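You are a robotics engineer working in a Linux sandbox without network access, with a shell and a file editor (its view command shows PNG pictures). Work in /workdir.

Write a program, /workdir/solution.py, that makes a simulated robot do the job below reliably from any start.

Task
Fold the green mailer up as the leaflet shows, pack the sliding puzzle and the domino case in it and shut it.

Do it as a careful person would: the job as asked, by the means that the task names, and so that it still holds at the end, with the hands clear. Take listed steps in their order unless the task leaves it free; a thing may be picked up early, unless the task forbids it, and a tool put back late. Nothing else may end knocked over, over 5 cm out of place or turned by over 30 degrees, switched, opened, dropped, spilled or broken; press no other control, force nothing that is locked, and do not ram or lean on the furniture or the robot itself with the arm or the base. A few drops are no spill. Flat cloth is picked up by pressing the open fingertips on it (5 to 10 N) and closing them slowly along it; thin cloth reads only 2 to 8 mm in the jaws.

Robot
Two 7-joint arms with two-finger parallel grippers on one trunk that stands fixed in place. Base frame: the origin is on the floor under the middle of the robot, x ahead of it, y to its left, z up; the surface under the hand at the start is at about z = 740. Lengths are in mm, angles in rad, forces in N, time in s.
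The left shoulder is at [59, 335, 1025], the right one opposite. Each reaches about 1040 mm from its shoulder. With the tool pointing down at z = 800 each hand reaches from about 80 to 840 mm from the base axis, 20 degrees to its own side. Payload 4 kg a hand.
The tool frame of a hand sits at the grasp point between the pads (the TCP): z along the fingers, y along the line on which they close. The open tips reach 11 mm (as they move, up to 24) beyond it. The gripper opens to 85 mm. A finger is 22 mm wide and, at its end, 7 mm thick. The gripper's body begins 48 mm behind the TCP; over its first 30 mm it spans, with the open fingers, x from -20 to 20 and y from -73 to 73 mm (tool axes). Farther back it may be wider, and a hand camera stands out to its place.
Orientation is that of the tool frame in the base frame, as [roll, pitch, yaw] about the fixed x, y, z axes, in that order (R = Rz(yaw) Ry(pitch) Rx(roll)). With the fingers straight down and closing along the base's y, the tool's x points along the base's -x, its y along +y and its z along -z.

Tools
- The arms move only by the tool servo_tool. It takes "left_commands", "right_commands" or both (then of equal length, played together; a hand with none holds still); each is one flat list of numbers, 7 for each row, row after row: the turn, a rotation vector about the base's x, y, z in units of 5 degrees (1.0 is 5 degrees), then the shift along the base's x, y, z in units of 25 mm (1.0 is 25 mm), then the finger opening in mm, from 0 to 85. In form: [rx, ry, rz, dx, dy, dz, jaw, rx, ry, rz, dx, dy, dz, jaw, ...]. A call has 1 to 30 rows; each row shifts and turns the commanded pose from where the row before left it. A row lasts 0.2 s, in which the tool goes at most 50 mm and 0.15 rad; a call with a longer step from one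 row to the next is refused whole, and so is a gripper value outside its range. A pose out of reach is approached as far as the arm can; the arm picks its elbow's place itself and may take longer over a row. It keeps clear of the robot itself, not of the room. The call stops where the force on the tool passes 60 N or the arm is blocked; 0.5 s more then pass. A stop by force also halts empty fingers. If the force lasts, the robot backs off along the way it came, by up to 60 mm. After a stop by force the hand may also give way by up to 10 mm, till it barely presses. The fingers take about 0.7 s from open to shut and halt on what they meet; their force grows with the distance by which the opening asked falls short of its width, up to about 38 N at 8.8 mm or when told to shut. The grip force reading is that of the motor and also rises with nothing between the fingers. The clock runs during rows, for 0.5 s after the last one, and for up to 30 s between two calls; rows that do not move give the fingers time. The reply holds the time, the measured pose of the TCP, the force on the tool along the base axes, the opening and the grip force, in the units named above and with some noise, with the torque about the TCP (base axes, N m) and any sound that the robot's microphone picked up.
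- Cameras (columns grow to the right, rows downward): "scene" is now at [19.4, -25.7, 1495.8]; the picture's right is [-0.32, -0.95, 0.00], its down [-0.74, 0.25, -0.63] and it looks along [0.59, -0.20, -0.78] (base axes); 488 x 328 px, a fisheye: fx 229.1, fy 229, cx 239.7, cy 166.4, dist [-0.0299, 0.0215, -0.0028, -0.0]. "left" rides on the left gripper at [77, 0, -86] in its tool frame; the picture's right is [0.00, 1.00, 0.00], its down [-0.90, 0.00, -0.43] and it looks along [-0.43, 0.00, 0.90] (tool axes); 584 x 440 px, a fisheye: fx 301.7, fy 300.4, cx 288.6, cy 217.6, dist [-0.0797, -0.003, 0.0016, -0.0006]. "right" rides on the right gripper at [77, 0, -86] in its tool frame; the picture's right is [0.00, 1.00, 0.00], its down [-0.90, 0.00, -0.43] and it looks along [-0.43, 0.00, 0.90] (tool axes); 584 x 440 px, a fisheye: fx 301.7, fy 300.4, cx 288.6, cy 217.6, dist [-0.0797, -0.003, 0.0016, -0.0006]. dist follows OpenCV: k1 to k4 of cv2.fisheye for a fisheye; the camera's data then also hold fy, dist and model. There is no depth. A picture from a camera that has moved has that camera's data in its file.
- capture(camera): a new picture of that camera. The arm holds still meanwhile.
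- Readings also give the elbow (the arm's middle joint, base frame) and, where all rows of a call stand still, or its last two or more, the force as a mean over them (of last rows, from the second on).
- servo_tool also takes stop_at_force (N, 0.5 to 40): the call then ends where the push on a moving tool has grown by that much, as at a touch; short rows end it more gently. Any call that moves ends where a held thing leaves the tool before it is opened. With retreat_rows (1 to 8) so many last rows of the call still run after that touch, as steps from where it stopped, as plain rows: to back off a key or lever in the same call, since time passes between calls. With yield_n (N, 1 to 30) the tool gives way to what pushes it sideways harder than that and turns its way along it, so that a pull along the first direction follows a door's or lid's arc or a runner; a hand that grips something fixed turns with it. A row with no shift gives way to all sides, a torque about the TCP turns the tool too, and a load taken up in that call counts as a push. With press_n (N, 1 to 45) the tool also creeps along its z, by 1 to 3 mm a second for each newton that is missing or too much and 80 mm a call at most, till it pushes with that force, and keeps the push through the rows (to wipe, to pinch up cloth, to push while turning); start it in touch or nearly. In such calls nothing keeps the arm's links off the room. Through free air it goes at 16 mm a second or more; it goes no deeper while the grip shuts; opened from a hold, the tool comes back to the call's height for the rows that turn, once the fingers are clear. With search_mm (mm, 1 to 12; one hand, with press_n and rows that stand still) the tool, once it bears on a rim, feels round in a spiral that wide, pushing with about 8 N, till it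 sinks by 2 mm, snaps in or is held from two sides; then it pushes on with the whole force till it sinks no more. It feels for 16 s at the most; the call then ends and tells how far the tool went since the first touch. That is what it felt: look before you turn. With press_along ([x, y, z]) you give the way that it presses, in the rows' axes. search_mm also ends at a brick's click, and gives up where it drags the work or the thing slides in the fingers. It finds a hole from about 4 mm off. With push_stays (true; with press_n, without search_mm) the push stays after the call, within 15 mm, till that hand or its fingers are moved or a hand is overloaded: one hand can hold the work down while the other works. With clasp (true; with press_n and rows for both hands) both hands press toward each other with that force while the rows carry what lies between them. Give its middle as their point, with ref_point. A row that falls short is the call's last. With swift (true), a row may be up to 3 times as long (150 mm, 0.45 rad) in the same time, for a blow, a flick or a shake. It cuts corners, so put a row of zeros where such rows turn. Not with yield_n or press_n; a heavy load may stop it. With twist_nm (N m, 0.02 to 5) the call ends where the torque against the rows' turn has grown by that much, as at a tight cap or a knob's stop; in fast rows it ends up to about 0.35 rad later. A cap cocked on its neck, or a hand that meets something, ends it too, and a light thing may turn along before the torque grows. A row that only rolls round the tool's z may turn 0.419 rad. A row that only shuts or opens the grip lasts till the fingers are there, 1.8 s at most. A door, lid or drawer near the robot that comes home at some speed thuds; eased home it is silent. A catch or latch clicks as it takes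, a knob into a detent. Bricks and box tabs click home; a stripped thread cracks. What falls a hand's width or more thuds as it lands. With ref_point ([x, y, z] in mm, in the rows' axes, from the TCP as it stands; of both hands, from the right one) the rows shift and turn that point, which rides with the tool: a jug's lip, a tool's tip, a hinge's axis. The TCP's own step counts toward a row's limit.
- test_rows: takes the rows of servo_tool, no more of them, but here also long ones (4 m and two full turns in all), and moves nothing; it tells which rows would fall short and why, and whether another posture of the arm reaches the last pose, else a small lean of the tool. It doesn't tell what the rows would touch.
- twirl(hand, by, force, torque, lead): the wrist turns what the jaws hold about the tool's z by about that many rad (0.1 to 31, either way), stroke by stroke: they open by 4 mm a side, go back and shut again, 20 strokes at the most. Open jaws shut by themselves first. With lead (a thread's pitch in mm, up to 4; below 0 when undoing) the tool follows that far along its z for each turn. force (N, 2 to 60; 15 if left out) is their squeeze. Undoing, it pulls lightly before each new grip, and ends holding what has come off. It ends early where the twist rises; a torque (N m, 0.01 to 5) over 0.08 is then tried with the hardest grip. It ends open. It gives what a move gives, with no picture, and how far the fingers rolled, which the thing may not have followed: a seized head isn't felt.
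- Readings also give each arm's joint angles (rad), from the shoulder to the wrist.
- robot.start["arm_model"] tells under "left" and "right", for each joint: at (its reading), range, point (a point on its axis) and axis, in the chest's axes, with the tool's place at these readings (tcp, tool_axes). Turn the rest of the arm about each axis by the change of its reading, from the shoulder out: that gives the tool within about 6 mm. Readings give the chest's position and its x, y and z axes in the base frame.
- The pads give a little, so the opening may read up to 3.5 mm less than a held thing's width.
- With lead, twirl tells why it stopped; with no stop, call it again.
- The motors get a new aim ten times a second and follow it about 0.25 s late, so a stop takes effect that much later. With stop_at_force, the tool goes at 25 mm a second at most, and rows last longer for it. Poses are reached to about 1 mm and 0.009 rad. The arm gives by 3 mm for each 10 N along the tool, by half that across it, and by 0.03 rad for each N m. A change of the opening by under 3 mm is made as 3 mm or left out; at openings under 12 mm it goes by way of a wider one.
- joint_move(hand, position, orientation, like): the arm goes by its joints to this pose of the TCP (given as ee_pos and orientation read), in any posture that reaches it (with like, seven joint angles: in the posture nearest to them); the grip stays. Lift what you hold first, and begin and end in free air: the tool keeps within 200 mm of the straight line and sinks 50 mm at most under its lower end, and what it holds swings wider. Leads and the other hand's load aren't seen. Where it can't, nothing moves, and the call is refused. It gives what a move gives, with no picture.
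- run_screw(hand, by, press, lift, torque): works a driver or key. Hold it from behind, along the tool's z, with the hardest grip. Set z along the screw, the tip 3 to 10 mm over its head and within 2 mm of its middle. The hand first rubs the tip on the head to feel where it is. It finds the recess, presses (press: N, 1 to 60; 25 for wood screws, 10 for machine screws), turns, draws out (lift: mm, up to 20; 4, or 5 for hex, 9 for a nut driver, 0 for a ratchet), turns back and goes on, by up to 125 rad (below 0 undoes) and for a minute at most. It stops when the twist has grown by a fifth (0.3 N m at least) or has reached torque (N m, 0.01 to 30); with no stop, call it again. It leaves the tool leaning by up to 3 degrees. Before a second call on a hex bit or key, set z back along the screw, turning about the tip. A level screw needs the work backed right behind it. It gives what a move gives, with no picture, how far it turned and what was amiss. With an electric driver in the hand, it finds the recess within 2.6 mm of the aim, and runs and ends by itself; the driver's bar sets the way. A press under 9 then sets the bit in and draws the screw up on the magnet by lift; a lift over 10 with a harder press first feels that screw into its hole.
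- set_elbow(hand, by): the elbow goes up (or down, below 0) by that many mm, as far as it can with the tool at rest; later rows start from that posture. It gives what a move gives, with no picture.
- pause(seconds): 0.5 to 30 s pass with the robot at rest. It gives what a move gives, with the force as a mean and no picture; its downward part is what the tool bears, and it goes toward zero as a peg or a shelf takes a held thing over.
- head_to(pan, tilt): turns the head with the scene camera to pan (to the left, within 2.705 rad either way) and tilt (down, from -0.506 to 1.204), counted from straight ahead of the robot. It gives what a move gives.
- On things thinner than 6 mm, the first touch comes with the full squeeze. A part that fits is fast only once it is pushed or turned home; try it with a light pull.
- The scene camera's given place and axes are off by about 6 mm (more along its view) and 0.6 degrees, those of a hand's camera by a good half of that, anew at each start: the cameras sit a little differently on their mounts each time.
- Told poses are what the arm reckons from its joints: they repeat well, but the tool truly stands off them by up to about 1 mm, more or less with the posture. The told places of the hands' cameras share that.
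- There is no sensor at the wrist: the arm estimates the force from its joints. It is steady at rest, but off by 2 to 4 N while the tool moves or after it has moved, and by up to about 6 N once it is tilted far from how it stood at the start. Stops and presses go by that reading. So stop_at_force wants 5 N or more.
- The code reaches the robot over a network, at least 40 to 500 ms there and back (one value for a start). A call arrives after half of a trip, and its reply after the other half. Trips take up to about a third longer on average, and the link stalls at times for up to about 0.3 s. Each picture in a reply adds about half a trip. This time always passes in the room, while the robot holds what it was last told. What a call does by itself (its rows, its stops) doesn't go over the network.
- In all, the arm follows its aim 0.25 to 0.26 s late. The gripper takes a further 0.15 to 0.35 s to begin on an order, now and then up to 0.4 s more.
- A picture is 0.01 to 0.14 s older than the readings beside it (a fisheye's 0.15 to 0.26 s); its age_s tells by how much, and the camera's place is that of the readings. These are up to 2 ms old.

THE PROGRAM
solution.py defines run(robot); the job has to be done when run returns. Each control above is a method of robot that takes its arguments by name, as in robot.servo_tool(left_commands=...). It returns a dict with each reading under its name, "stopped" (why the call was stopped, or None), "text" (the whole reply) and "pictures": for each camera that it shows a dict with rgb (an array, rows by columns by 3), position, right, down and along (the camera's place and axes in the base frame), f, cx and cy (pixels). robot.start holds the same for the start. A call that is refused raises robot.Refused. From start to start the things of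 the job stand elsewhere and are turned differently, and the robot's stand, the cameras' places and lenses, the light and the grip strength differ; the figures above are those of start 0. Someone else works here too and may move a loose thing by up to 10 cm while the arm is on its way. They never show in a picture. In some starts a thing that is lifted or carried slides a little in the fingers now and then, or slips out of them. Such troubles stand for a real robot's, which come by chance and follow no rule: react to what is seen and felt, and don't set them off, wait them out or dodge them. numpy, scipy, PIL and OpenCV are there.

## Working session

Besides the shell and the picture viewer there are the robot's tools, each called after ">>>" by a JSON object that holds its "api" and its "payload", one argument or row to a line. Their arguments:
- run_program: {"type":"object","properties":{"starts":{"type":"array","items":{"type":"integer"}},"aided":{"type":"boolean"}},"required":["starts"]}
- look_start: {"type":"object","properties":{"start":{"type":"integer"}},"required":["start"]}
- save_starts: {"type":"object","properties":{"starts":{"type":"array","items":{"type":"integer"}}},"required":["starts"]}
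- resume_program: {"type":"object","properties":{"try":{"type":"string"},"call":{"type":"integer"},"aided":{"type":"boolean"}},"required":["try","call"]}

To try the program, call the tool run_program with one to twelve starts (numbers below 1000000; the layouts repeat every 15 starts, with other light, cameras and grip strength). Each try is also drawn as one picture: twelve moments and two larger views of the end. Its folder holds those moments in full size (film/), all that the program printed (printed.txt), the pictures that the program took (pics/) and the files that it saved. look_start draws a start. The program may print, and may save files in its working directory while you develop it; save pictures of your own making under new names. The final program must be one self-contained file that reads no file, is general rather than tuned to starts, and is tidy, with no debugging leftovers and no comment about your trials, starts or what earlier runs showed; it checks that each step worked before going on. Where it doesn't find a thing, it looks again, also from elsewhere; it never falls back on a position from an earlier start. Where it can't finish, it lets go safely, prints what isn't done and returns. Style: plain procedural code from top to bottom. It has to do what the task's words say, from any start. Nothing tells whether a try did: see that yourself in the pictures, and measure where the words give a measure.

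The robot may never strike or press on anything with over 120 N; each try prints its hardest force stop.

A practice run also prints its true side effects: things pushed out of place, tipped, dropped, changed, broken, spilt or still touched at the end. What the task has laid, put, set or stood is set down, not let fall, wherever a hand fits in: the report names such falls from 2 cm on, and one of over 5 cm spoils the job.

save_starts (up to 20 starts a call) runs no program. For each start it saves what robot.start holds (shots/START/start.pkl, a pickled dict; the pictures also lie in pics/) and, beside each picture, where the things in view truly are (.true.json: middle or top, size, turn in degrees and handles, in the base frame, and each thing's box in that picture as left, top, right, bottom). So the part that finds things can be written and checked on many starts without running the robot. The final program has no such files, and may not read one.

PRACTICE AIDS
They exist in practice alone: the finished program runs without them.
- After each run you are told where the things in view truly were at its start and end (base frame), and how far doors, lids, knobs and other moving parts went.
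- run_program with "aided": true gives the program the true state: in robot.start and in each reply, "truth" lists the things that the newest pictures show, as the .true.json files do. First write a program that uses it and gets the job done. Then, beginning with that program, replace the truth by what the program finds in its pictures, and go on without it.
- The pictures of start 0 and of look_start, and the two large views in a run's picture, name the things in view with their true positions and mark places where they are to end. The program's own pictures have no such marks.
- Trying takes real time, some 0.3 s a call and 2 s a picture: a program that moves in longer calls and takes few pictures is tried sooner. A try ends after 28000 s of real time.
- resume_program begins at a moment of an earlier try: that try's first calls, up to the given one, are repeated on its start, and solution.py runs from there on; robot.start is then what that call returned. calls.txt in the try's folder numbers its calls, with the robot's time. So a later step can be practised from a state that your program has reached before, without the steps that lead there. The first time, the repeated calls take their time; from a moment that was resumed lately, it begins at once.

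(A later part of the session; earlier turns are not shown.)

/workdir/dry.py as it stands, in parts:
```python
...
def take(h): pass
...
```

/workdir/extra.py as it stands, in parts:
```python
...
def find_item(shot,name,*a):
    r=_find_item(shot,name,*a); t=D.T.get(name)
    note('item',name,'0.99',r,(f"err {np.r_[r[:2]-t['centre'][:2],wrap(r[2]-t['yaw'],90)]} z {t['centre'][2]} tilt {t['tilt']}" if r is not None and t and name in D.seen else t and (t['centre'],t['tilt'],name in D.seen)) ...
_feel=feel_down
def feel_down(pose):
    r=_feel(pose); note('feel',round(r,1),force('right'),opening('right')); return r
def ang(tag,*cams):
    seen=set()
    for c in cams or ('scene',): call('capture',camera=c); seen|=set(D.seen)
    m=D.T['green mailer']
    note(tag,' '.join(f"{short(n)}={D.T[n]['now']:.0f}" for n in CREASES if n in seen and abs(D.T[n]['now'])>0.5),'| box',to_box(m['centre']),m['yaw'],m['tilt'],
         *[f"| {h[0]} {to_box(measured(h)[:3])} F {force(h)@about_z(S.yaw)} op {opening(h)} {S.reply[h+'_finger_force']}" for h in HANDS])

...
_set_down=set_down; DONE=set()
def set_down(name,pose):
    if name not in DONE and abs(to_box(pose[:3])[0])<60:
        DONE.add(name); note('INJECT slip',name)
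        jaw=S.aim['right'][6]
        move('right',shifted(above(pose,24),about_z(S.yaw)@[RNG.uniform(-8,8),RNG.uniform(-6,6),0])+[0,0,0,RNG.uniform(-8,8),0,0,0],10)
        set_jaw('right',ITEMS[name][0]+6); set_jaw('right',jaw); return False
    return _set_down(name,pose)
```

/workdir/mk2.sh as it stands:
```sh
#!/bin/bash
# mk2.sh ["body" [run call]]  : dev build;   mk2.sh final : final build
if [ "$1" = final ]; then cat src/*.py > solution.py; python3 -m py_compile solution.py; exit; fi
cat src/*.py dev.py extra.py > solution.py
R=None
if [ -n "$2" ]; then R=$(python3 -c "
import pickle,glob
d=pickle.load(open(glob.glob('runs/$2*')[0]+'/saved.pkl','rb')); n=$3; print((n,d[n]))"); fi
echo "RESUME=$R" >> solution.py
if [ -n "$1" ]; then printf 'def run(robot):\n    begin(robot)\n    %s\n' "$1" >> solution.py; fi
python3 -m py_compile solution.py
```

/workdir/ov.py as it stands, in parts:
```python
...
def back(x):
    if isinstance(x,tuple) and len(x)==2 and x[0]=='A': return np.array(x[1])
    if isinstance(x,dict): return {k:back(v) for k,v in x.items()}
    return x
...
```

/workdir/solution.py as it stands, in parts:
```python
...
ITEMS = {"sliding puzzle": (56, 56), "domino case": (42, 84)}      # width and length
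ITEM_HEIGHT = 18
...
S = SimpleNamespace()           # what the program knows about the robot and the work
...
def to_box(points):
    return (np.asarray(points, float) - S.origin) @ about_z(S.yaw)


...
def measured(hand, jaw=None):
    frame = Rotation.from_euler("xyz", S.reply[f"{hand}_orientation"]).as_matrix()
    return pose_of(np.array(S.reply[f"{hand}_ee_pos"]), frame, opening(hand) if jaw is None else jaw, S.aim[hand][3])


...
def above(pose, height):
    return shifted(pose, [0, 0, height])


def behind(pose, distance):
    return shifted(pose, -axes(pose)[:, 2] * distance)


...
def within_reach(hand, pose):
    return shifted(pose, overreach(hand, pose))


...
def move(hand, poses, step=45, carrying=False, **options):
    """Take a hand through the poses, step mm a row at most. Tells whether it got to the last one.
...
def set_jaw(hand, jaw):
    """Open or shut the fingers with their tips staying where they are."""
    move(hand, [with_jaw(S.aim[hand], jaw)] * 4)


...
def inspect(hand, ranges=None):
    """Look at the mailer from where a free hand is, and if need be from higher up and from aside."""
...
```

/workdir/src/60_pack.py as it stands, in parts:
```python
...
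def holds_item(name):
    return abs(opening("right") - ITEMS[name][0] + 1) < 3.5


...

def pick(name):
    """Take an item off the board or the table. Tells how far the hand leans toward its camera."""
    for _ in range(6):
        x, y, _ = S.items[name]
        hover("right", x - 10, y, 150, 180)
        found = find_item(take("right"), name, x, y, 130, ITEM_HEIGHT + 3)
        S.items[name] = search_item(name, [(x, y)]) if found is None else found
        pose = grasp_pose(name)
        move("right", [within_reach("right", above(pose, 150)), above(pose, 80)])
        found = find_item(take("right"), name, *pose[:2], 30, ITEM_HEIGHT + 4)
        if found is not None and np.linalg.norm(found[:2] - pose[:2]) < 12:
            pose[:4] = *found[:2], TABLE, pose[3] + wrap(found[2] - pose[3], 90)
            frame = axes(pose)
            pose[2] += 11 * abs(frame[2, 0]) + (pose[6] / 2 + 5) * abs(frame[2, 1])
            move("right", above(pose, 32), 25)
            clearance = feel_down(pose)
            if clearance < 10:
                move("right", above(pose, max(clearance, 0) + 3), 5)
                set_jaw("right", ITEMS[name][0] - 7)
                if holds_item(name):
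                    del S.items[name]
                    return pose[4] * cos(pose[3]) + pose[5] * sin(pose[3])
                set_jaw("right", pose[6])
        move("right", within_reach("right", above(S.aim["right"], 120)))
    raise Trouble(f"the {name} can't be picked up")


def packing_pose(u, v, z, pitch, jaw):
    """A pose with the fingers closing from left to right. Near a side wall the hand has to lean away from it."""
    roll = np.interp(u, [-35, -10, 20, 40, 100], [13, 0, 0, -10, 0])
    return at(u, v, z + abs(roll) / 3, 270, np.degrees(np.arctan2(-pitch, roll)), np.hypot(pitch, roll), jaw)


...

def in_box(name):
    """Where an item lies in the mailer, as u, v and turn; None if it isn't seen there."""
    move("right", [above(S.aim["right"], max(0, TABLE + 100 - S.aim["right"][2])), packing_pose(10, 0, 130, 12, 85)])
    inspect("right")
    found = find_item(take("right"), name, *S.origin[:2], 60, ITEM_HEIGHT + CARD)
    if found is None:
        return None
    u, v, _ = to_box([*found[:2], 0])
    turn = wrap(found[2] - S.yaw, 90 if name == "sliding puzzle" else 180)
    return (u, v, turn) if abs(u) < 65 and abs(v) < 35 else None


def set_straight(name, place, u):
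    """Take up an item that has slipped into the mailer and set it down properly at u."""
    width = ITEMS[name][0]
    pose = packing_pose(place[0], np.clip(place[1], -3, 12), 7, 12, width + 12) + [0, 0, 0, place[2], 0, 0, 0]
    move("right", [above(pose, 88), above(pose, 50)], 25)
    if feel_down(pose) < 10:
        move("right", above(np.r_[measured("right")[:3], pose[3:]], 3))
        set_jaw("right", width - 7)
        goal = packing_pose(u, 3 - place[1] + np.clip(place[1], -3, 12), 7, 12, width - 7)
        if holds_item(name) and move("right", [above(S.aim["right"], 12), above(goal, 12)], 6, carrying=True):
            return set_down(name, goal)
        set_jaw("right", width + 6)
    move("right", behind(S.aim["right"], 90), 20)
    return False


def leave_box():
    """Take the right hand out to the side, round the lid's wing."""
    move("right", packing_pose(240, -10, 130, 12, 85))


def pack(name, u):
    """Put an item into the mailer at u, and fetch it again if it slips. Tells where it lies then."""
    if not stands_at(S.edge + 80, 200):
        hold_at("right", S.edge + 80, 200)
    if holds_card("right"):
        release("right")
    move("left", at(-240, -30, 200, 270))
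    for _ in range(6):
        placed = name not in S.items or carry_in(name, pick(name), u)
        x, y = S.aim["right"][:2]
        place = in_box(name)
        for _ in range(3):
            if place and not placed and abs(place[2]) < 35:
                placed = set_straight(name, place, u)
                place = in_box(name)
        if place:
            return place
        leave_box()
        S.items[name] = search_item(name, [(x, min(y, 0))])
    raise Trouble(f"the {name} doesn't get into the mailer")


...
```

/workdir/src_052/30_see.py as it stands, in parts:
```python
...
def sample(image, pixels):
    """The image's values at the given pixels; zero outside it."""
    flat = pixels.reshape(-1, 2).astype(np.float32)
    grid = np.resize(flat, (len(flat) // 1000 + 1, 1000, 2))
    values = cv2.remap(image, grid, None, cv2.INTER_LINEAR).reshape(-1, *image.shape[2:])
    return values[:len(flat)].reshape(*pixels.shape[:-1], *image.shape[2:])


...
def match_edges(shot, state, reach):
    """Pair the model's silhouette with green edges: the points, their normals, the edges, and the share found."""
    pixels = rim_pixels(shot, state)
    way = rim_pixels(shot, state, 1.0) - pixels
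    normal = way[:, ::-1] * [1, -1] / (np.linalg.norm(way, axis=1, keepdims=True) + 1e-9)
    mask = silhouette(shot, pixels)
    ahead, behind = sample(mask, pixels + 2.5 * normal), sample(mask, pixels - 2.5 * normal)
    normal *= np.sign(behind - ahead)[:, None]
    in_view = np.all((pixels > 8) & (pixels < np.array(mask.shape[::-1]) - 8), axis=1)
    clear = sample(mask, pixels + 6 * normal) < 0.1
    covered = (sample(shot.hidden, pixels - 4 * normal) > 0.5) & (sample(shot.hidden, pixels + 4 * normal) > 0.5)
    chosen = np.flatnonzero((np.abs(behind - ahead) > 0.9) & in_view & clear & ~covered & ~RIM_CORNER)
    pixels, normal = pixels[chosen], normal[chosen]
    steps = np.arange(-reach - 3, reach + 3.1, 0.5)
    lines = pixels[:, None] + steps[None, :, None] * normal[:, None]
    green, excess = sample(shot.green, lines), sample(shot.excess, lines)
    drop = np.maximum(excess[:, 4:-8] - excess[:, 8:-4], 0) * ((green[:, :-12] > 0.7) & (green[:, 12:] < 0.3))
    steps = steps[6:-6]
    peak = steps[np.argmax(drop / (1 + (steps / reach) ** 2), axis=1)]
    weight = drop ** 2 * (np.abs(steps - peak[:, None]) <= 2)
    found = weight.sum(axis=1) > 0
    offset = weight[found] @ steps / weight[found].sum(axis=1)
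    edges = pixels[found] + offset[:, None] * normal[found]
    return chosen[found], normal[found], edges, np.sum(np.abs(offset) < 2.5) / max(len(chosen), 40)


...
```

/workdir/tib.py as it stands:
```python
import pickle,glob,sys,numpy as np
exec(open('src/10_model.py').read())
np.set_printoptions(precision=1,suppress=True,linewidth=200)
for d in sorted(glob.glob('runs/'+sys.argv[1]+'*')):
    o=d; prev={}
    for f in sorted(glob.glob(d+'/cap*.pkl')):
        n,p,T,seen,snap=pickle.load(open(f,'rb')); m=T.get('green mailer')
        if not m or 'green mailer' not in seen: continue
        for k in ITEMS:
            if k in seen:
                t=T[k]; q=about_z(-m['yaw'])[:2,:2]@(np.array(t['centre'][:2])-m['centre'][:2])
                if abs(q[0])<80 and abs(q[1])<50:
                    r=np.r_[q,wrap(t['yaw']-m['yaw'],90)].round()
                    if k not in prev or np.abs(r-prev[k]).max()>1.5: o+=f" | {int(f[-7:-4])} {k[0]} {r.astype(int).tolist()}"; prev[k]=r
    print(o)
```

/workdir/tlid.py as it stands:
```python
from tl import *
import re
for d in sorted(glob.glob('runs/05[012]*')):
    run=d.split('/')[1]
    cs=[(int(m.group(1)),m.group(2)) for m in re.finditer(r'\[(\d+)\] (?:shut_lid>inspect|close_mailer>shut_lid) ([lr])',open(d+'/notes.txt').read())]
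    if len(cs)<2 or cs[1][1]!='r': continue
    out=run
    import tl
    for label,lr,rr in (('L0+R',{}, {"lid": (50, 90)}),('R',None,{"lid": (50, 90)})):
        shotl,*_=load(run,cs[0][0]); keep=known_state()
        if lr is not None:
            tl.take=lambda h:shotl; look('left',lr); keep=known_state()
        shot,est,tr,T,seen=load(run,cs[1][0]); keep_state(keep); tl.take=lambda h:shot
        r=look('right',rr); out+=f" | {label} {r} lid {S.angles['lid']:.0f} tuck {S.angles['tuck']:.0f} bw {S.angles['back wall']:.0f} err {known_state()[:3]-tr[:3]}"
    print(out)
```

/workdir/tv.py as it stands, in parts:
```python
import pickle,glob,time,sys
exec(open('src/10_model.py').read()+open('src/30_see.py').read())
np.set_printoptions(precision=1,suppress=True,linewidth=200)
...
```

```bash
cd /workdir && sed -i 's/\[:260\]/[:150]/' terse.py && python3 terse.py 053 | grep -v "the held thing left" | cut -c1-420; python3 tib.py 053
```

```text
##### runs/053_start31

[0  and the items 0s]
[25 he back crease 61s]
    [25] INJECT moved estimate -90 -5 12  27:view_from 618,291,-48  38:view_from 510,197,-48  44:view_from 526,221,-63  54:view_from 483,212,-64  72:start_bac 483,212,-63
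[72  the back wall 153s]  94:view_from 482,212,-64
[94 the front wall 216s]  113:view_from 489,214,-62 <<True [-0.1, -0.2, 0.4] fw=103/87>>
[113  the left ears 275s]  119:hold 489,214,-61 <<True [-0.4, -0.2, 0.7] fw=102/87>>  125:carry 439,209,-90  141:fold_ears 437,208,-90
[141 the right ears 345s]  149:hold 438,210,-90  168:fold_ears 438,211,-90
[168 ight side wall 415s]
[211 left side wall 502s]  219:hold 439,211,-90  233:carry 540,147,-90  CLICK  CLICK  252:fold_side 541,148,-90 <<True [0.6, -0.1, 0.1] lwt=90/81 liw=90/98>>
[261 sliding puzzle 634s]
    [261] INJECT item sliding puzzle 280  264:carry 493,199,-90  278:carry_in 493,198,-90
    [281] INJECT slip sliding puzzle  286:in_box 494,199,-90
    [290] feel -1.0 [-0.2 -1.2  5.1] 68.2  300:in_box 494,199,-90  306:in_box 494,199,-90
[308 he domino case 706s]
    [308] INJECT item domino case 93  319:carry_in 493,198,-90
    [322] INJECT slip domino case  327:in_box 493,199,-90
    [331] feel 12.0 [-1.4 -2.1  1.9] 53.8  334:in_box 494,199,-90
    [338] feel 12.4 [-1.   0.7  2. ] 54.2  341:in_box 494,198,-90
    [345] feel 12.2 [-1.6 -2.7  1.1] 55.0  348:in_box 494,200,-90
[350  the left wing 762s]  356:hold 494,199,-90  362:carry 575,160,-90  375:fold_wing 576,159,-90
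[375 the right wing 853s]  381:hold 575,159,-90  397:fold_wing 578,160,-90
[397 shut the lid 919s]  400:steady_ma 577,160,-90  415:close_mai 578,163,-90  426:close_mai 578,163,-89
[429 lear the hands 983s]
    [434] end [577.5 163.3] -89.3 err [-2.2  2.6] 0.7 fw=87 bw=93/91 lid=86/91 tuck=90/88 lfe=92 lbe=91 low=87/90 lwt=90/93 liw=90/86 lw=94/95 rfe=92 rbe=
##### runs/053_start34

[0  and the items 0s]
[25 he back crease 52s]
    [25] INJECT moved estimate -59 -68 -12  27:view_from 556,118,-84  38:view_from 519,218,-87  44:view_from 494,186,-67  54:view_from 484,201,-68  72:start_bac 482,201,-68
[72  the back wall 158s]  94:view_from 481,201,-68
[94 the front wall 227s]  113:view_from 487,203,-66
[113  the left ears 292s]  119:hold 487,202,-66  125:carry 436,200,-90 <<True [1.3, -0.7, -0.4]  tilt>>  141:fold_ears 436,200,-91
[141 the right ears 364s]  149:hold 438,199,-91  168:fold_ears 439,200,-91
[168 ight side wall 440s]
[214 left side wall 549s]  222:hold 441,199,-91  236:carry 538,149,-90
[265 sliding puzzle 697s]
    [265] INJECT item sliding puzzle 349  268:carry 494,199,-92  282:carry_in 493,200,-92
    [285] INJECT slip sliding puzzle  290:in_box 495,200,-92  304:in_box 495,200,-92  310:in_box 495,200,-92
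[312 he domino case 786s]
    [312] INJECT item domino case 22  323:carry_in 493,199,-92
    [326] INJECT slip domino case  331:in_box 495,200,-92  345:in_box 496,199,-92
[347  the left wing 847s]  353:hold 494,199,-92  359:carry 574,160,-91  372:fold_wing 576,161,-90
[372 the right wing 941s]  378:hold 576,160,-91  394:fold_wing 578,158,-91
[394 shut the lid 1015s]
    [394] INJECT moved estimate 4 60 -8  397:steady_ma 581,218,-99 <<False [-58.3, -4.3, -8.4] >>  399:steady_ma 578,158,-92  415:close_mai 579,161,-91  426:close_mai 578,162,-91
[429 lear the hands 1095s]
    [434] end [577.9 161.7] -91.4 err [-0.7  0.9] -0.4 fw=89 bw=93/91 lid=87/91 tuck=90/89 lfe=92 lbe=93 low=89/90 lwt=91/94 liw=90/86 lw=94/95 rfe=92 rbe
##### runs/053_start39

[0  and the items 0s]
[25 he back crease 66s]
    [25] INJECT moved estimate -89 -10 -12  27:view_from 612,144,-86  37:view_from 614,220,-88  43:view_from 589,186,-67  53:view_from 582,200,-67  71:start_bac 581,200,-67
[71  the back wall 161s]  94:view_from 578,200,-67
[94 the front wall 227s]
[113  the left ears 289s]  119:hold 586,202,-65  125:carry 535,201,-90  141:fold_ears 535,202,-90
[141 the right ears 364s]  149:hold 537,202,-90  168:fold_ears 537,201,-91
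[168 ight side wall 436s]
[212 left side wall 535s]  220:hold 539,200,-90  234:carry 538,150,-90  CLICK  CLICK
[263 sliding puzzle 676s]
    [263] INJECT item sliding puzzle 350  266:carry 590,201,-91  280:carry_in 590,202,-91
    [283] INJECT slip sliding puzzle  288:in_box 591,199,-91
    [292] feel -1.2 [-0.5  1.8  2.8] 68.1  302:in_box 592,198,-91  308:in_box 592,198,-91
[310 he domino case 761s]
    [310] INJECT item domino case 114  321:carry_in 590,201,-91
    [324] INJECT slip domino case  329:in_box 593,198,-91
    [333] feel 11.8 [1.1 0.  0.2] 54.0  336:in_box 592,198,-91
    [340] feel 12.4 [0.3 0.6 1.4] 54.0  343:in_box 592,198,-91
    [347] feel 12.3 [ 0.  -0.3 -0.1] 54.4  350:in_box 592,198,-91
[352  the left wing 828s]  358:hold 591,198,-91  364:carry 579,161,-90  377:fold_wing 582,161,-91
[377 the right wing 921s]  383:hold 583,160,-90  399:fold_wing 584,157,-91 <<True [3.7, 1.8, -0.1] >>
[399 shut the lid 994s]
    [399] INJECT moved estimate 28 -53 -8  402:steady_ma 584,158,-91  418:close_mai 585,160,-90  429:close_mai 580,163,-88
[432 lear the hands 1066s]
    [437] end [579.5 163. ] -87.5 err [0.1 2.5] -0.5 fw=88 bw=94/91 lid=86/91 tuck=90/88 lfe=92 lbe=92 low=87/90 lwt=90/94 liw=90/85 lw=95/96 rfe=92 rbe=9
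##### runs/053_start43

[0  and the items 0s]
[25 he back crease 62s]
    [25] INJECT moved estimate -64 -63 -12  27:view_from 592,260,-104  34:view_from 539,210,-70  40:view_from 536,201,-66  50:view_from 531,212,-66  68:start_bac 532,212,-66
[68  the back wall 155s]  91:view_from 532,211,-66
[91 the front wall 219s]  110:view_from 538,213,-64
[110  the left ears 277s]  116:hold 541,215,-64  122:carry 487,208,-90 <<True [1.4, 1.0, 0.1]  tilt>>  138:fold_ears 483,210,-90 <<True [-0.1, -3.3, 0.1]  tilt>>
[138 the right ears 344s]  146:hold 486,210,-90  165:fold_ears 485,213,-89
[165 ight side wall 409s]
[211 left side wall 498s]  219:hold 490,212,-89  233:carry 542,146,-89
[261 sliding puzzle 626s]
    [261] INJECT item sliding puzzle 37  264:carry 539,196,-90  278:carry_in 542,196,-90
    [281] INJECT slip sliding puzzle  286:in_box 545,198,-90
    [290] feel -1.9 [-0.7 -1.   4.6] 68.0  300:in_box 544,198,-90  306:in_box 544,198,-90
[308 he domino case 700s]
    [308] INJECT item domino case 161  311:ITEM domino 0.99 [5.8, 0.2, 0.0] z754.0 t0  319:carry_in 542,196,-90
    [321] item domino case 0.99 None ([552.0, -54.0, 784.0], 5, True)
    [323] feel 11.1 [ 0.5 -0.9  1.7] 42.5  328:in_box 545,198,-90
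    [329] item domino case 0.99 None ([553.0, -53.0, 749.0], 0, True)  342:carry_in 542,196,-90
    [345] INJECT slip domino case  350:in_box 544,198,-90
    [354] feel 10.9 [ 0.4 -0.3  2. ] 54.7  357:in_box 544,198,-90
    [361] feel 11.3 [ 1.4 -0.2  2.4] 54.7  364:in_box 542,198,-90
    [368] feel 11.3 [-0.4 -0.6  0.9] 54.4  371:in_box 544,198,-90
[373  the left wing 791s]  379:hold 543,199,-90  385:carry 576,157,-90  398:fold_wing 577,159,-90
[398 the right wing 879s]  404:hold 574,156,-90  420:fold_wing 577,158,-89
[420 shut the lid 944s]  423:steady_ma 578,158,-89  438:close_mai 578,159,-89  449:close_mai 577,159,-89
[452 lear the hands 1008s]
    [457] end [577.1 158.9] -89.2 err [-0.9  3.1] -0.2 fw=89 bw=92/91 lid=88/91 tuck=90/88 lfe=92 lbe=92 low=90/90 lwt=90/94 liw=90/86 lw=95/95 rfe=92 rbe
runs/053_start31 | 286 s [6, 9, -5] | 300 s [12, 1, 0] | 306 s [33, 1, 0] | 327 d [-29, 5, 1] | 362 s [35, 1, 0]
runs/053_start34 | 290 s [12, 5, -8] | 304 s [14, 3, -1] | 310 s [34, 4, -1] | 331 d [-40, 6, -6] | 345 d [-34, 2, 0]
runs/053_start39 | 288 s [9, 0, 6] | 302 s [15, 4, 0] | 308 s [34, 3, -1] | 329 d [-31, 1, 5]
runs/053_start43 | 286 s [8, 0, 2] | 300 s [13, 6, 0] | 306 s [33, 6, 0] | 350 d [-30, 2, 9] | 438 s [34, 7, 2]
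```

```bash
cd /workdir && python3 lg.py 052_start21 279 284 right | cut -c1-130 && python3 - <<'EOF'
s=open('src/60_pack.py').read()
a=s.index('def feel_down'); b=s.index('def pick(')
s=s[:a]+'''def feel_down(pose):
    """Lower the right hand toward a pose until it touches. Tells how far above the pose that was."""
    if move("right", above(pose, 16), 5, stop_at_force=8):
        move("right", above(pose, -3), 2, stop_at_force=8)
    return measured("right")[2] - pose[2]


'''+s[b:]
a=s.index('def set_down'); b=s.index('def in_box')
s=s[:a]+'''def bring(name, poses, step=25):
    """Carry the held item through the poses. Tells whether it is still held at the last one."""
    for pose in poses:
        if not move("right", pose, step, carrying=True) and holds_item(name):
            move("right", pose, step)
        if not holds_item(name):
            return False
    return True


def leave_item(name):
    """Let go of an item that has come to rest, and draw the hand back."""
    move("right", above(np.r_[measured("right")[:3], S.aim["right"][3:]], 0.5))
    set_jaw("right", ITEMS[name][0] + 6)
    move("right", behind(S.aim["right"], 90), 20)


def carry_in(name, pitch, u):
    """Bring the held item to the mailer, see how it sits in the fingers, and set it down inside at u.

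    One that has shifted in the fingers, or that doesn't go in, is set down beside the mailer.
    """
    jaw = S.aim["right"][6]
    inspect("left")
    beside, outside = packing_pose(250, 10, 50, pitch, jaw), packing_pose(170, 0, 95, pitch, jaw)
    lifted = within_reach("right", above(S.aim["right"], 40))
    if not bring(name, [lifted, packing_pose(310, 10, 50, pitch, jaw), beside]):
        return
    held = find_item(take("right"), name, *beside[:2], 20, 45 + ITEM_HEIGHT)
    if held is not None:
        goal = packing_pose(u, 13 - to_box([*held[:2], 0])[1], 7, pitch, jaw)
        if not bring(name, [outside, above(goal, 88), above(goal, 50)]):
            return
        if feel_down(goal) < 16:
            leave_item(name)
            return
        if not bring(name, [above(goal, 88), outside, beside]):
            return
    feel_down(above(beside, -45))
    leave_item(name)


'''+s[b:]
a=s.index('def set_straight'); b=s.index('def leave_box')
s=s[:a]+'''def set_straight(name, place, u):
    """Take up an item that lies astray in the mailer and set it down properly at u."""
    width, v = ITEMS[name][0], np.clip(place[1], -3, 12)
    pose = packing_pose(place[0], v, 7, 12, width + 12) + [0, 0, 0, place[2], 0, 0, 0]
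    move("right", [above(pose, 88), above(pose, 50)], 25)
    if feel_down(pose) < 10:
        move("right", above(np.r_[measured("right")[:3], pose[3:]], 3))
        set_jaw("right", width - 7)
        goal = packing_pose(u, 3 - place[1] + v, 7, 12, width - 7)
        if bring(name, [above(S.aim["right"], 12), above(goal, 12)], 6):
            feel_down(goal)
    leave_item(name)


'''+s[b:]
old=s[s.index('    for _ in range(6):\n        placed'):s.index('        if place:\n')]
s=s.replace(old,'''    for _ in range(6):
        if name in S.items:
            carry_in(name, pick(name), u)
        x, y = S.aim["right"][:2]
        place = in_box(name)
        for _ in range(3):
            if place and abs(place[2]) < 35 and (abs(place[0] - u) > 10 or place[1] < -5 or abs(place[2]) > 10):
                set_straight(name, place, u)
                place = in_box(name)
''')
open('src/60_pack.py','w').write(s)
EOF
cp extra0.py extra.py; ./mk2.sh final; awk 'length>120{print FILENAME": "FNR": "length}' solution.py; python3 -m pyflakes solution.py 2>&1 | head; wc -l solution.py; sed -n '/^def pack(/,/^def pack_puzzle/p' solution.py; tail -5 dry.py | cut -c1-260
```

```text
279 captu look>take
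280 servo pack>carry_in t=666.6 | r [250.9   8.5  50. ] aim [250.  10.  50.] F [ 1.2  0.3 -0.8] op 55.9/49 j [-0.1, 1.2, -1.4, 1.6
281 captu carry_in>take
282 servo pack>carry_in t=668.4 | r [141.4  -0.5  94.1] aim [13.  6. 57.] F [ 1.  -0.2 -1.2] op 49.6/49 j [0.2, 1.2, -1.3, 1.3, 1.
283 servo pack>in_box t=670.2 | r [  9.9  -0.3 130.1] aim [ 10.   0. 130.] F [ 1.2 -0.4 -0.1] op 84.8/85 j [0.6, 1.3, -1.3, 0.7, 1
284 captu look>take
python3.13: No module named pyflakes
1348 solution.py
def pack(name, u):
    """Put an item into the mailer at u, and fetch it again if it slips. Tells where it lies then."""
    if not stands_at(S.edge + 80, 200):
        hold_at("right", S.edge + 80, 200)
    if holds_card("right"):
        release("right")
    move("left", at(-240, -30, 200, 270))
    for _ in range(6):
        if name in S.items:
            carry_in(name, pick(name), u)
        x, y = S.aim["right"][:2]
        place = in_box(name)
        for _ in range(3):
            if place and abs(place[2]) < 35 and (abs(place[0] - u) > 10 or place[1] < -5 or abs(place[2]) > 10):
                set_straight(name, place, u)
                place = in_box(name)
        if place:
            return place
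        leave_box()
        S.items[name] = search_item(name, [(x, min(y, 0))])
    raise Trouble(f"the {name} doesn't get into the mailer")


def pack_puzzle():
        for l in R.log:
            bad=l['m']<0.1 or l['e']>2 or l['b']<170 or l['lo']<-38 or l['hi']>110
            if bad or verbose: print(f"{'!' if bad else ' '} {l['k'][1][0]} {l['k'][0][-38:]:38} j{l['j']} {l['m']:.2f} err {l['e']:.0f} body {l['b']:.0f} sw {l['lo']:.0f}..{l['hi']:.0f} {l['q']}")
if __name__=='__main__':
    A=[int(a) for a in sys.argv[1:] if a!='-v']; dry(*(A+[410,200][len(A):]),verbose='-v' in sys.argv)
```

```bash
cd /workdir && timeout 500 python3 dry.py 460 200 2>&1 | tail -22 | cut -c1-170; python3 - <<'EOF'
import ast,builtins,re
src=open('/workdir/solution.py').read(); t=ast.parse(src)
top={n.name for n in t.body if isinstance(n,(ast.FunctionDef,ast.ClassDef))}|{x.id for n in t.body if isinstance(n,ast.Assign) for tt in n.targets for x in ast.walk(tt) if isinstance(x,ast.Name)}
for n in sorted(top):
    if len(re.findall(r'\b'+n+r'\b',src))<2: print('unused',n)
imp={a.asname or a.name for n in t.body if isinstance(n,(ast.Import,ast.ImportFrom)) for a in n.names}
for f in t.body:
    if isinstance(f,ast.FunctionDef):
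        loc={x.id for x in ast.walk(f) if isinstance(x,ast.Name) and isinstance(x.ctx,(ast.Store,ast.Del))}|{x.arg for x in ast.walk(f) if isinstance(x,ast.arg)}|{x.name for x in ast.walk(f) if isinstance(x,(ast.FunctionDef,ast.ExceptHandler))}
        used={x.id for x in ast.walk(f) if isinstance(x,ast.Name) and isinstance(x.ctx,ast.Load)}
        for u in used-loc-top-imp-set(dir(builtins)): print('undefined',f.name,u)
        for u in loc-used-{f.name,'_',None}: print('unused local',f.name,u)
        for u in (loc&top)-{f.name}: print('shadows',f.name,u)
EOF
```

```text
-- start the back crease t=49
-- fold the back wall t=106
-- fold the front wall t=153
-- fold the left ears t=213
! l fold_ears>park                         j7 0.10 err 0 body 436 sw 27..44 [-1.0, 0.7, -1.2, 1.4, 0.6, 1.4, 3.0]
-- fold the right ears t=273
-- fold the right side wall t=344
! r fold_side_wall>raise_right_wall        j5 0.03 err 0 body 187 sw 5..60 [-0.7, 1.2, -1.1, 2.3, 3.0, 0.2, 0.3]
! r roll_wall>park                         j5 0.07 err 0 body 397 sw 19..57 [-0.4, 0.4, -0.8, 1.7, 3.0, -0.8, -0.2]
-- fold the left side wall t=429
! l raise_left_wall>park                   j7 0.05 err 0 body 475 sw 40..40 [-1.0, 0.7, -1.1, 1.5, 0.6, 1.4, 3.0]
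! l park>swing                             j7 0.05 err 0 body 475 sw 33..41 [-1.0, 0.7, -1.1, 1.4, 0.6, 1.4, 3.0]
-- pack the sliding puzzle t=525
-- pack the domino case t=560
-- fold the left wing t=615
! l park>swing                             j7 0.06 err 0 body 486 sw 45..45 [-0.9, 0.8, -1.1, 1.3, 0.7, 1.5, 3.0]
-- fold the right wing t=667
-- shut the lid t=728
-- clear the hands t=740
shadows match_edges behind
```

```bash
cd /workdir && python3 - <<'EOF'
f='src/30_see.py'; s=open(f).read()
s=s.replace('ahead, behind = sample(mask, pixels + 2.5 * normal), sample(mask, pixels - 2.5 * normal)\n    normal *= np.sign(behind - ahead)[:, None]','fall = sample(mask, pixels - 2.5 * normal) - sample(mask, pixels + 2.5 * normal)\n    normal *= np.sign(fall)[:, None]').replace('np.abs(behind - ahead) > 0.9','np.abs(fall) > 0.9')
open(f,'w').write(s)
EOF
grep -n "fall\b\|behind" src/30_see.py; python3 tlid.py | head -2 | cut -c1-120; ./mk2.sh final; cp -r src src_054; cp solution.py final_054.py
```

```text
87:    fall = sample(mask, pixels - 2.5 * normal) - sample(mask, pixels + 2.5 * normal)
88:    normal *= np.sign(fall)[:, None]
92:    chosen = np.flatnonzero((np.abs(fall) > 0.9) & in_view & clear & ~covered & ~RIM_CORNER)
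052_start20 | L0+R True lid 86 tuck 90 bw 93 err [ 2.   1.  -0.2] | R True lid 86 tuck 90 bw 93 err [ 1.5  1.1 -0.2]
052_start21 | L0+R True lid 88 tuck 90 bw 92 err [ 0.9  3.2 -0.3] | R True lid 88 tuck 90 bw 92 err [ 0.7  3.2 -0.3]
```

>>> {"api": "run_program", "payload": {
  "starts": [1005,2011,3017,4023,5029,6035,7041,8047,9053,10059]
}}

```text
start 1005: the program ran to its end; ended at 1017 s after 419 calls; force stops 0; side effects: none; picture: runs/054_start1005/film.png
truly, at the start (base frame, mm): green mailer middle [533.0, 84.0, 741.0], turned -123.0 degrees; sliding puzzle middle [554.0, -200.0, 754.0], turned 170.0 degrees; green mailer inside top [536.0, 82.0, 743.0], turned -123.0 degrees; domino case middle [528.0, -302.0, 754.0], turned 163.0 degrees; order board middle [540.0, -253.0, 742.0], turned 166.0 degrees; green mailer front wall middle [461.0, 131.0, 741.0], turned to 0.0 degrees (shut 90.0, open 0.0); green mailer left front ear middle [521.0, 221.0, 741.0], turned to -0.0 degrees (shut 90.0, open 0.0); green mailer right front ear middle [402.0, 39.0, 741.0], turned to -0.0 degrees (shut 90.0, open 0.0); green mailer right inner wall middle [430.0, -75.0, 741.0], turned to 0.0 degrees (shut 90.0, open 0.0); green mailer left outer wall middle [598.0, 184.0, 741.0], turned to -0.0 degrees (shut 90.0, open 0.0); green mailer right outer wall middle [467.0, -17.0, 741.0], turned to -0.0 degrees (shut 90.0, open 0.0); green mailer right wall top middle [448.0, -46.0, 741.0], turned to 0.0 degrees (shut 90.0, open 0.0); green mailer right back ear middle [544.0, -54.0, 741.0], turned to 0.0 degrees (shut 90.0, open 0.0); green mailer right lid wing middle [621.0, -93.0, 741.0], turned to 0.0 degrees (shut 90.0, open 0.0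); green mailer left wall top middle [617.0, 214.0, 741.0], turned to 0.0 degrees (shut 90.0, open 0.0); green mailer back wall middle [605.0, 37.0, 741.0], turned to -0.0 degrees (shut 90.0, open 0.0)
truly, at the end (base frame, mm): green mailer middle [573.0, 161.0, 741.0], turned -89.0 degrees; sliding puzzle middle [579.0, 128.0, 752.0], turned -89.0 degrees; green mailer inside top [577.0, 161.0, 743.0], turned -89.0 degrees; domino case middle [579.0, 197.0, 752.0], turned -89.0 degrees; order board middle [536.0, -250.0, 742.0], turned 169.0 degrees; green mailer right wall top middle [575.0, 76.0, 804.0], turned to 93.1 degrees (shut 90.0, open 0.0); green mailer left wall top middle [572.0, 246.0, 804.0], turned to 93.6 degrees (shut 90.0, open 0.0); green mailer right outer wall middle [575.0, 72.0, 773.0], turned to 89.6 degrees (shut 90.0, open 0.0); green mailer left outer wall middle [572.0, 250.0, 773.0], turned to 89.6 degrees (shut 90.0, open 0.0); green mailer right inner wall middle [575.0, 80.0, 773.0], turned to 86.2 degrees (shut 90.0, open 0.0); green mailer right lid wing middle [576.0, 86.0, 779.0], turned to 94.4 degrees (shut 90.0, open 0.0); green mailer left inner wall middle [572.0, 242.0, 773.0], turned to 85.7 degrees (shut 90.0, open 0.0); green mailer left lid wing middle [573.0, 236.0, 779.0], turned to 95.0 degrees (shut 90.0, open 0.0); green mailer lid middle [574.0, 161.0, 802.0], turned to 91.3 degrees (shut 90.0, open 0.0); green mailer back wall middle [627.0, 162.0, 773.0], turned to 91.1 degrees (shut 90.0, open 0.0); green mailer tuck flap middle [521.0, 160.0, 772.0], turned to 88.3 degrees (shut 90.0, open 0.0)
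truly, parts that move: green mailer front wall turns from 90 (shut) to 0 (open) degrees: 0 at the start, 0 to 144.9 on the way, 89.2 at the end; green mailer left front ear turns from 90 (shut) to 0 (open) degrees: -0 at the start, -23.7 to 162.8 on the way, 89.5 at the end; green mailer right front ear turns from 90 (shut) to 0 (open) degrees: -0 at the start, -23.7 to 161.6 on the way, 89.5 at the end; green mailer right inner wall turns from 90 (shut) to 0 (open) degrees: 0 at the start, -0.1 to 108.7 on the way, 86.2 at the end; green mailer left outer wall turns from 90 (shut) to 0 (open) degrees: -0 at the start, -0 to 90.4 on the way, 89.6 at the end; green mailer right outer wall turns from 90 (shut) to 0 (open) degrees: -0 at the start, -0 to 90.5 on the way, 89.6 at the end; green mailer right wall top turns from 90 (shut) to 0 (open) degrees: 0 at the start, -0.1 to 94.4 on the way, 93.1 at the end; green mailer right back ear turns from 90 (shut) to 0 (open) degrees: 0 at the start, -13.2 to 160.3 on the way, 89.5 at the end
The mailer is folded, packed and shut.

start 2011: the program ran to its end; ended at 963 s after 412 calls; force stops 0; side effects: none; picture: runs/054_start2011/film.png
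truly, at the start (base frame, mm): green mailer middle [618.0, 292.0, 741.0], turned -48.0 degrees; sliding puzzle middle [552.0, -87.0, 754.0], turned -97.0 degrees; green mailer inside top [621.0, 295.0, 743.0], turned -48.0 degrees; domino case middle [655.0, -106.0, 754.0], turned -104.0 degrees; green mailer left front ear middle [483.0, 317.0, 741.0], turned to -0.0 degrees (shut 90.0, open 0.0); green mailer left outer wall middle [538.0, 382.0, 741.0], turned to -0.0 degrees (shut 90.0, open 0.0); green mailer left wall top middle [515.0, 408.0, 741.0], turned to 0.0 degrees (shut 90.0, open 0.0); green mailer left inner wall middle [492.0, 433.0, 741.0], turned to 0.0 degrees (shut 90.0, open 0.0); order board middle [606.0, -97.0, 742.0], turned -101.0 degrees; green mailer front wall middle [555.0, 235.0, 741.0], turned to 0.0 degrees (shut 90.0, open 0.0); green mailer left back ear middle [609.0, 430.0, 741.0], turned to 0.0 degrees (shut 90.0, open 0.0); green mailer back wall middle [683.0, 350.0, 741.0], turned to -0.0 degrees (shut 90.0, open 0.0); green mailer left lid wing middle [678.0, 481.0, 741.0], turned to 0.0 degrees (shut 90.0, open 0.0); green mailer right front ear middle [628.0, 155.0, 741.0], turned to -0.0 degrees (shut 90.0, open 0.0); green mailer right outer wall middle [699.0, 203.0, 741.0], turned to -0.0 degrees (shut 90.0, open 0.0); green mailer lid middle [745.0, 406.0, 741.0], turned to -0.0 degrees (shut 90.0, open 0.0)
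truly, at the end (base frame, mm): green mailer middle [575.0, 160.0, 741.0], turned -89.0 degrees; sliding puzzle middle [584.0, 126.0, 752.0], turned -88.0 degrees; green mailer inside top [579.0, 160.0, 743.0], turned -89.0 degrees; domino case middle [581.0, 195.0, 752.0], turned -88.0 degrees; order board middle [605.0, -99.0, 742.0], turned -102.0 degrees; green mailer right wall top middle [575.0, 75.0, 804.0], turned to 93.2 degrees (shut 90.0, open 0.0); green mailer left wall top middle [574.0, 245.0, 804.0], turned to 92.8 degrees (shut 90.0, open 0.0); green mailer right outer wall middle [575.0, 71.0, 773.0], turned to 89.6 degrees (shut 90.0, open 0.0); green mailer right lid wing middle [576.0, 85.0, 779.0], turned to 94.3 degrees (shut 90.0, open 0.0); green mailer right inner wall middle [575.0, 79.0, 773.0], turned to 86.1 degrees (shut 90.0, open 0.0); green mailer left outer wall middle [574.0, 248.0, 773.0], turned to 89.6 degrees (shut 90.0, open 0.0); green mailer left inner wall middle [574.0, 241.0, 773.0], turned to 86.6 degrees (shut 90.0, open 0.0); green mailer left lid wing middle [575.0, 235.0, 779.0], turned to 94.7 degrees (shut 90.0, open 0.0); green mailer lid middle [575.0, 160.0, 802.0], turned to 91.3 degrees (shut 90.0, open 0.0); green mailer back wall middle [629.0, 160.0, 773.0], turned to 91.1 degrees (shut 90.0, open 0.0); green mailer tuck flap middle [523.0, 159.0, 772.0], turned to 88.2 degrees (shut 90.0, open 0.0)
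truly, parts that move: green mailer left front ear turns from 90 (shut) to 0 (open) degrees: -0 at the start, -26.5 to 162.8 on the way, 89.5 at the end; green mailer left outer wall turns from 90 (shut) to 0 (open) degrees: -0 at the start, -0 to 90.4 on the way, 89.6 at the end; green mailer left wall top turns from 90 (shut) to 0 (open) degrees: 0 at the start, -0.5 to 98.6 on the way, 92.8 at the end; green mailer left inner wall turns from 90 (shut) to 0 (open) degrees: 0 at the start, 0 to 107.7 on the way, 86.6 at the end; green mailer front wall turns from 90 (shut) to 0 (open) degrees: 0 at the start, 0 to 145.9 on the way, 89.3 at the end; green mailer left back ear turns from 90 (shut) to 0 (open) degrees: 0 at the start, -27.9 to 160.1 on the way, 89.5 at the end; green mailer back wall turns from 90 (shut) to 0 (open) degrees: -0 at the start, -0 to 146.7 on the way, 91.1 at the end; green mailer left lid wing turns from 90 (shut) to 0 (open) degrees: 0 at the start, 0 to 164.6 on the way, 94.7 at the end
The mailer is folded, packed and shut.

start 3017: the program ran to its end; ended at 1180 s after 431 calls; force stops 0; side effects: none; picture: runs/054_start3017/film.png
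truly, at the start (base frame, mm): green mailer middle [534.0, 79.0, 741.0], turned -69.0 degrees; sliding puzzle middle [510.0, -245.0, 754.0], turned -151.0 degrees; green mailer inside top [538.0, 80.0, 743.0], turned -69.0 degrees; domino case middle [554.0, -340.0, 754.0], turned -158.0 degrees; order board middle [533.0, -295.0, 742.0], turned -155.0 degrees; green mailer left front ear middle [416.0, 151.0, 741.0], turned to -0.0 degrees (shut 90.0, open 0.0); green mailer front wall middle [454.0, 48.0, 741.0], turned to 0.0 degrees (shut 90.0, open 0.0); green mailer left outer wall middle [491.0, 191.0, 741.0], turned to -0.0 degrees (shut 90.0, open 0.0); green mailer left wall top middle [479.0, 224.0, 741.0], turned to 0.0 degrees (shut 90.0, open 0.0); green mailer left inner wall middle [467.0, 256.0, 741.0], turned to 0.0 degrees (shut 90.0, open 0.0); green mailer left back ear middle [574.0, 211.0, 741.0], turned to 0.0 degrees (shut 90.0, open 0.0); green mailer back wall middle [614.0, 109.0, 741.0], turned to -0.0 degrees (shut 90.0, open 0.0); green mailer right front ear middle [494.0, -53.0, 741.0], turned to -0.0 degrees (shut 90.0, open 0.0); orange t-shirt middle [811.0, -472.0, 776.0], its own corners (two of the hem, then the upper outer ends) [[816.0, -551.0, 745.0], [807.0, -479.0, 745.0], [909.0, -422.0, 745.0], [734.0, -526.0, 745.0]], the middle of its top edge [834.0, -388.0, 749.0], 21% lying open; green mailer right inner wall middle [601.0, -98.0, 741.0], turned to 0.0 degrees (shut 90.0, open 0.0); green mailer right outer wall middle [577.0, -33.0, 741.0], turned to -0.0 degrees (shut 90.0, open 0.0)
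truly, at the end (base frame, mm): green mailer middle [573.0, 168.0, 741.0], turned -88.0 degrees; sliding puzzle middle [577.0, 133.0, 752.0], turned -88.0 degrees; green mailer inside top [577.0, 168.0, 743.0], turned -88.0 degrees; domino case middle [574.0, 203.0, 752.0], turned -87.0 degrees; green mailer right wall top middle [576.0, 83.0, 804.0], turned to 92.8 degrees (shut 90.0, open 0.0); green mailer left wall top middle [569.0, 253.0, 804.0], turned to 93.5 degrees (shut 90.0, open 0.0); green mailer right outer wall middle [576.0, 79.0, 773.0], turned to 89.6 degrees (shut 90.0, open 0.0); order board middle [533.0, -294.0, 742.0], turned -155.0 degrees; green mailer left outer wall middle [569.0, 256.0, 773.0], turned to 89.6 degrees (shut 90.0, open 0.0); green mailer right inner wall middle [576.0, 86.0, 773.0], turned to 86.5 degrees (shut 90.0, open 0.0); green mailer right lid wing middle [576.0, 93.0, 779.0], turned to 95.1 degrees (shut 90.0, open 0.0); green mailer left lid wing middle [571.0, 243.0, 779.0], turned to 94.1 degrees (shut 90.0, open 0.0); green mailer left inner wall middle [570.0, 249.0, 773.0], turned to 85.9 degrees (shut 90.0, open 0.0); green mailer lid middle [573.0, 168.0, 802.0], turned to 91.3 degrees (shut 90.0, open 0.0); green mailer back wall middle [626.0, 170.0, 773.0], turned to 91.1 degrees (shut 90.0, open 0.0); green mailer tuck flap middle [521.0, 166.0, 772.0], turned to 88.3 degrees (shut 90.0, open 0.0)
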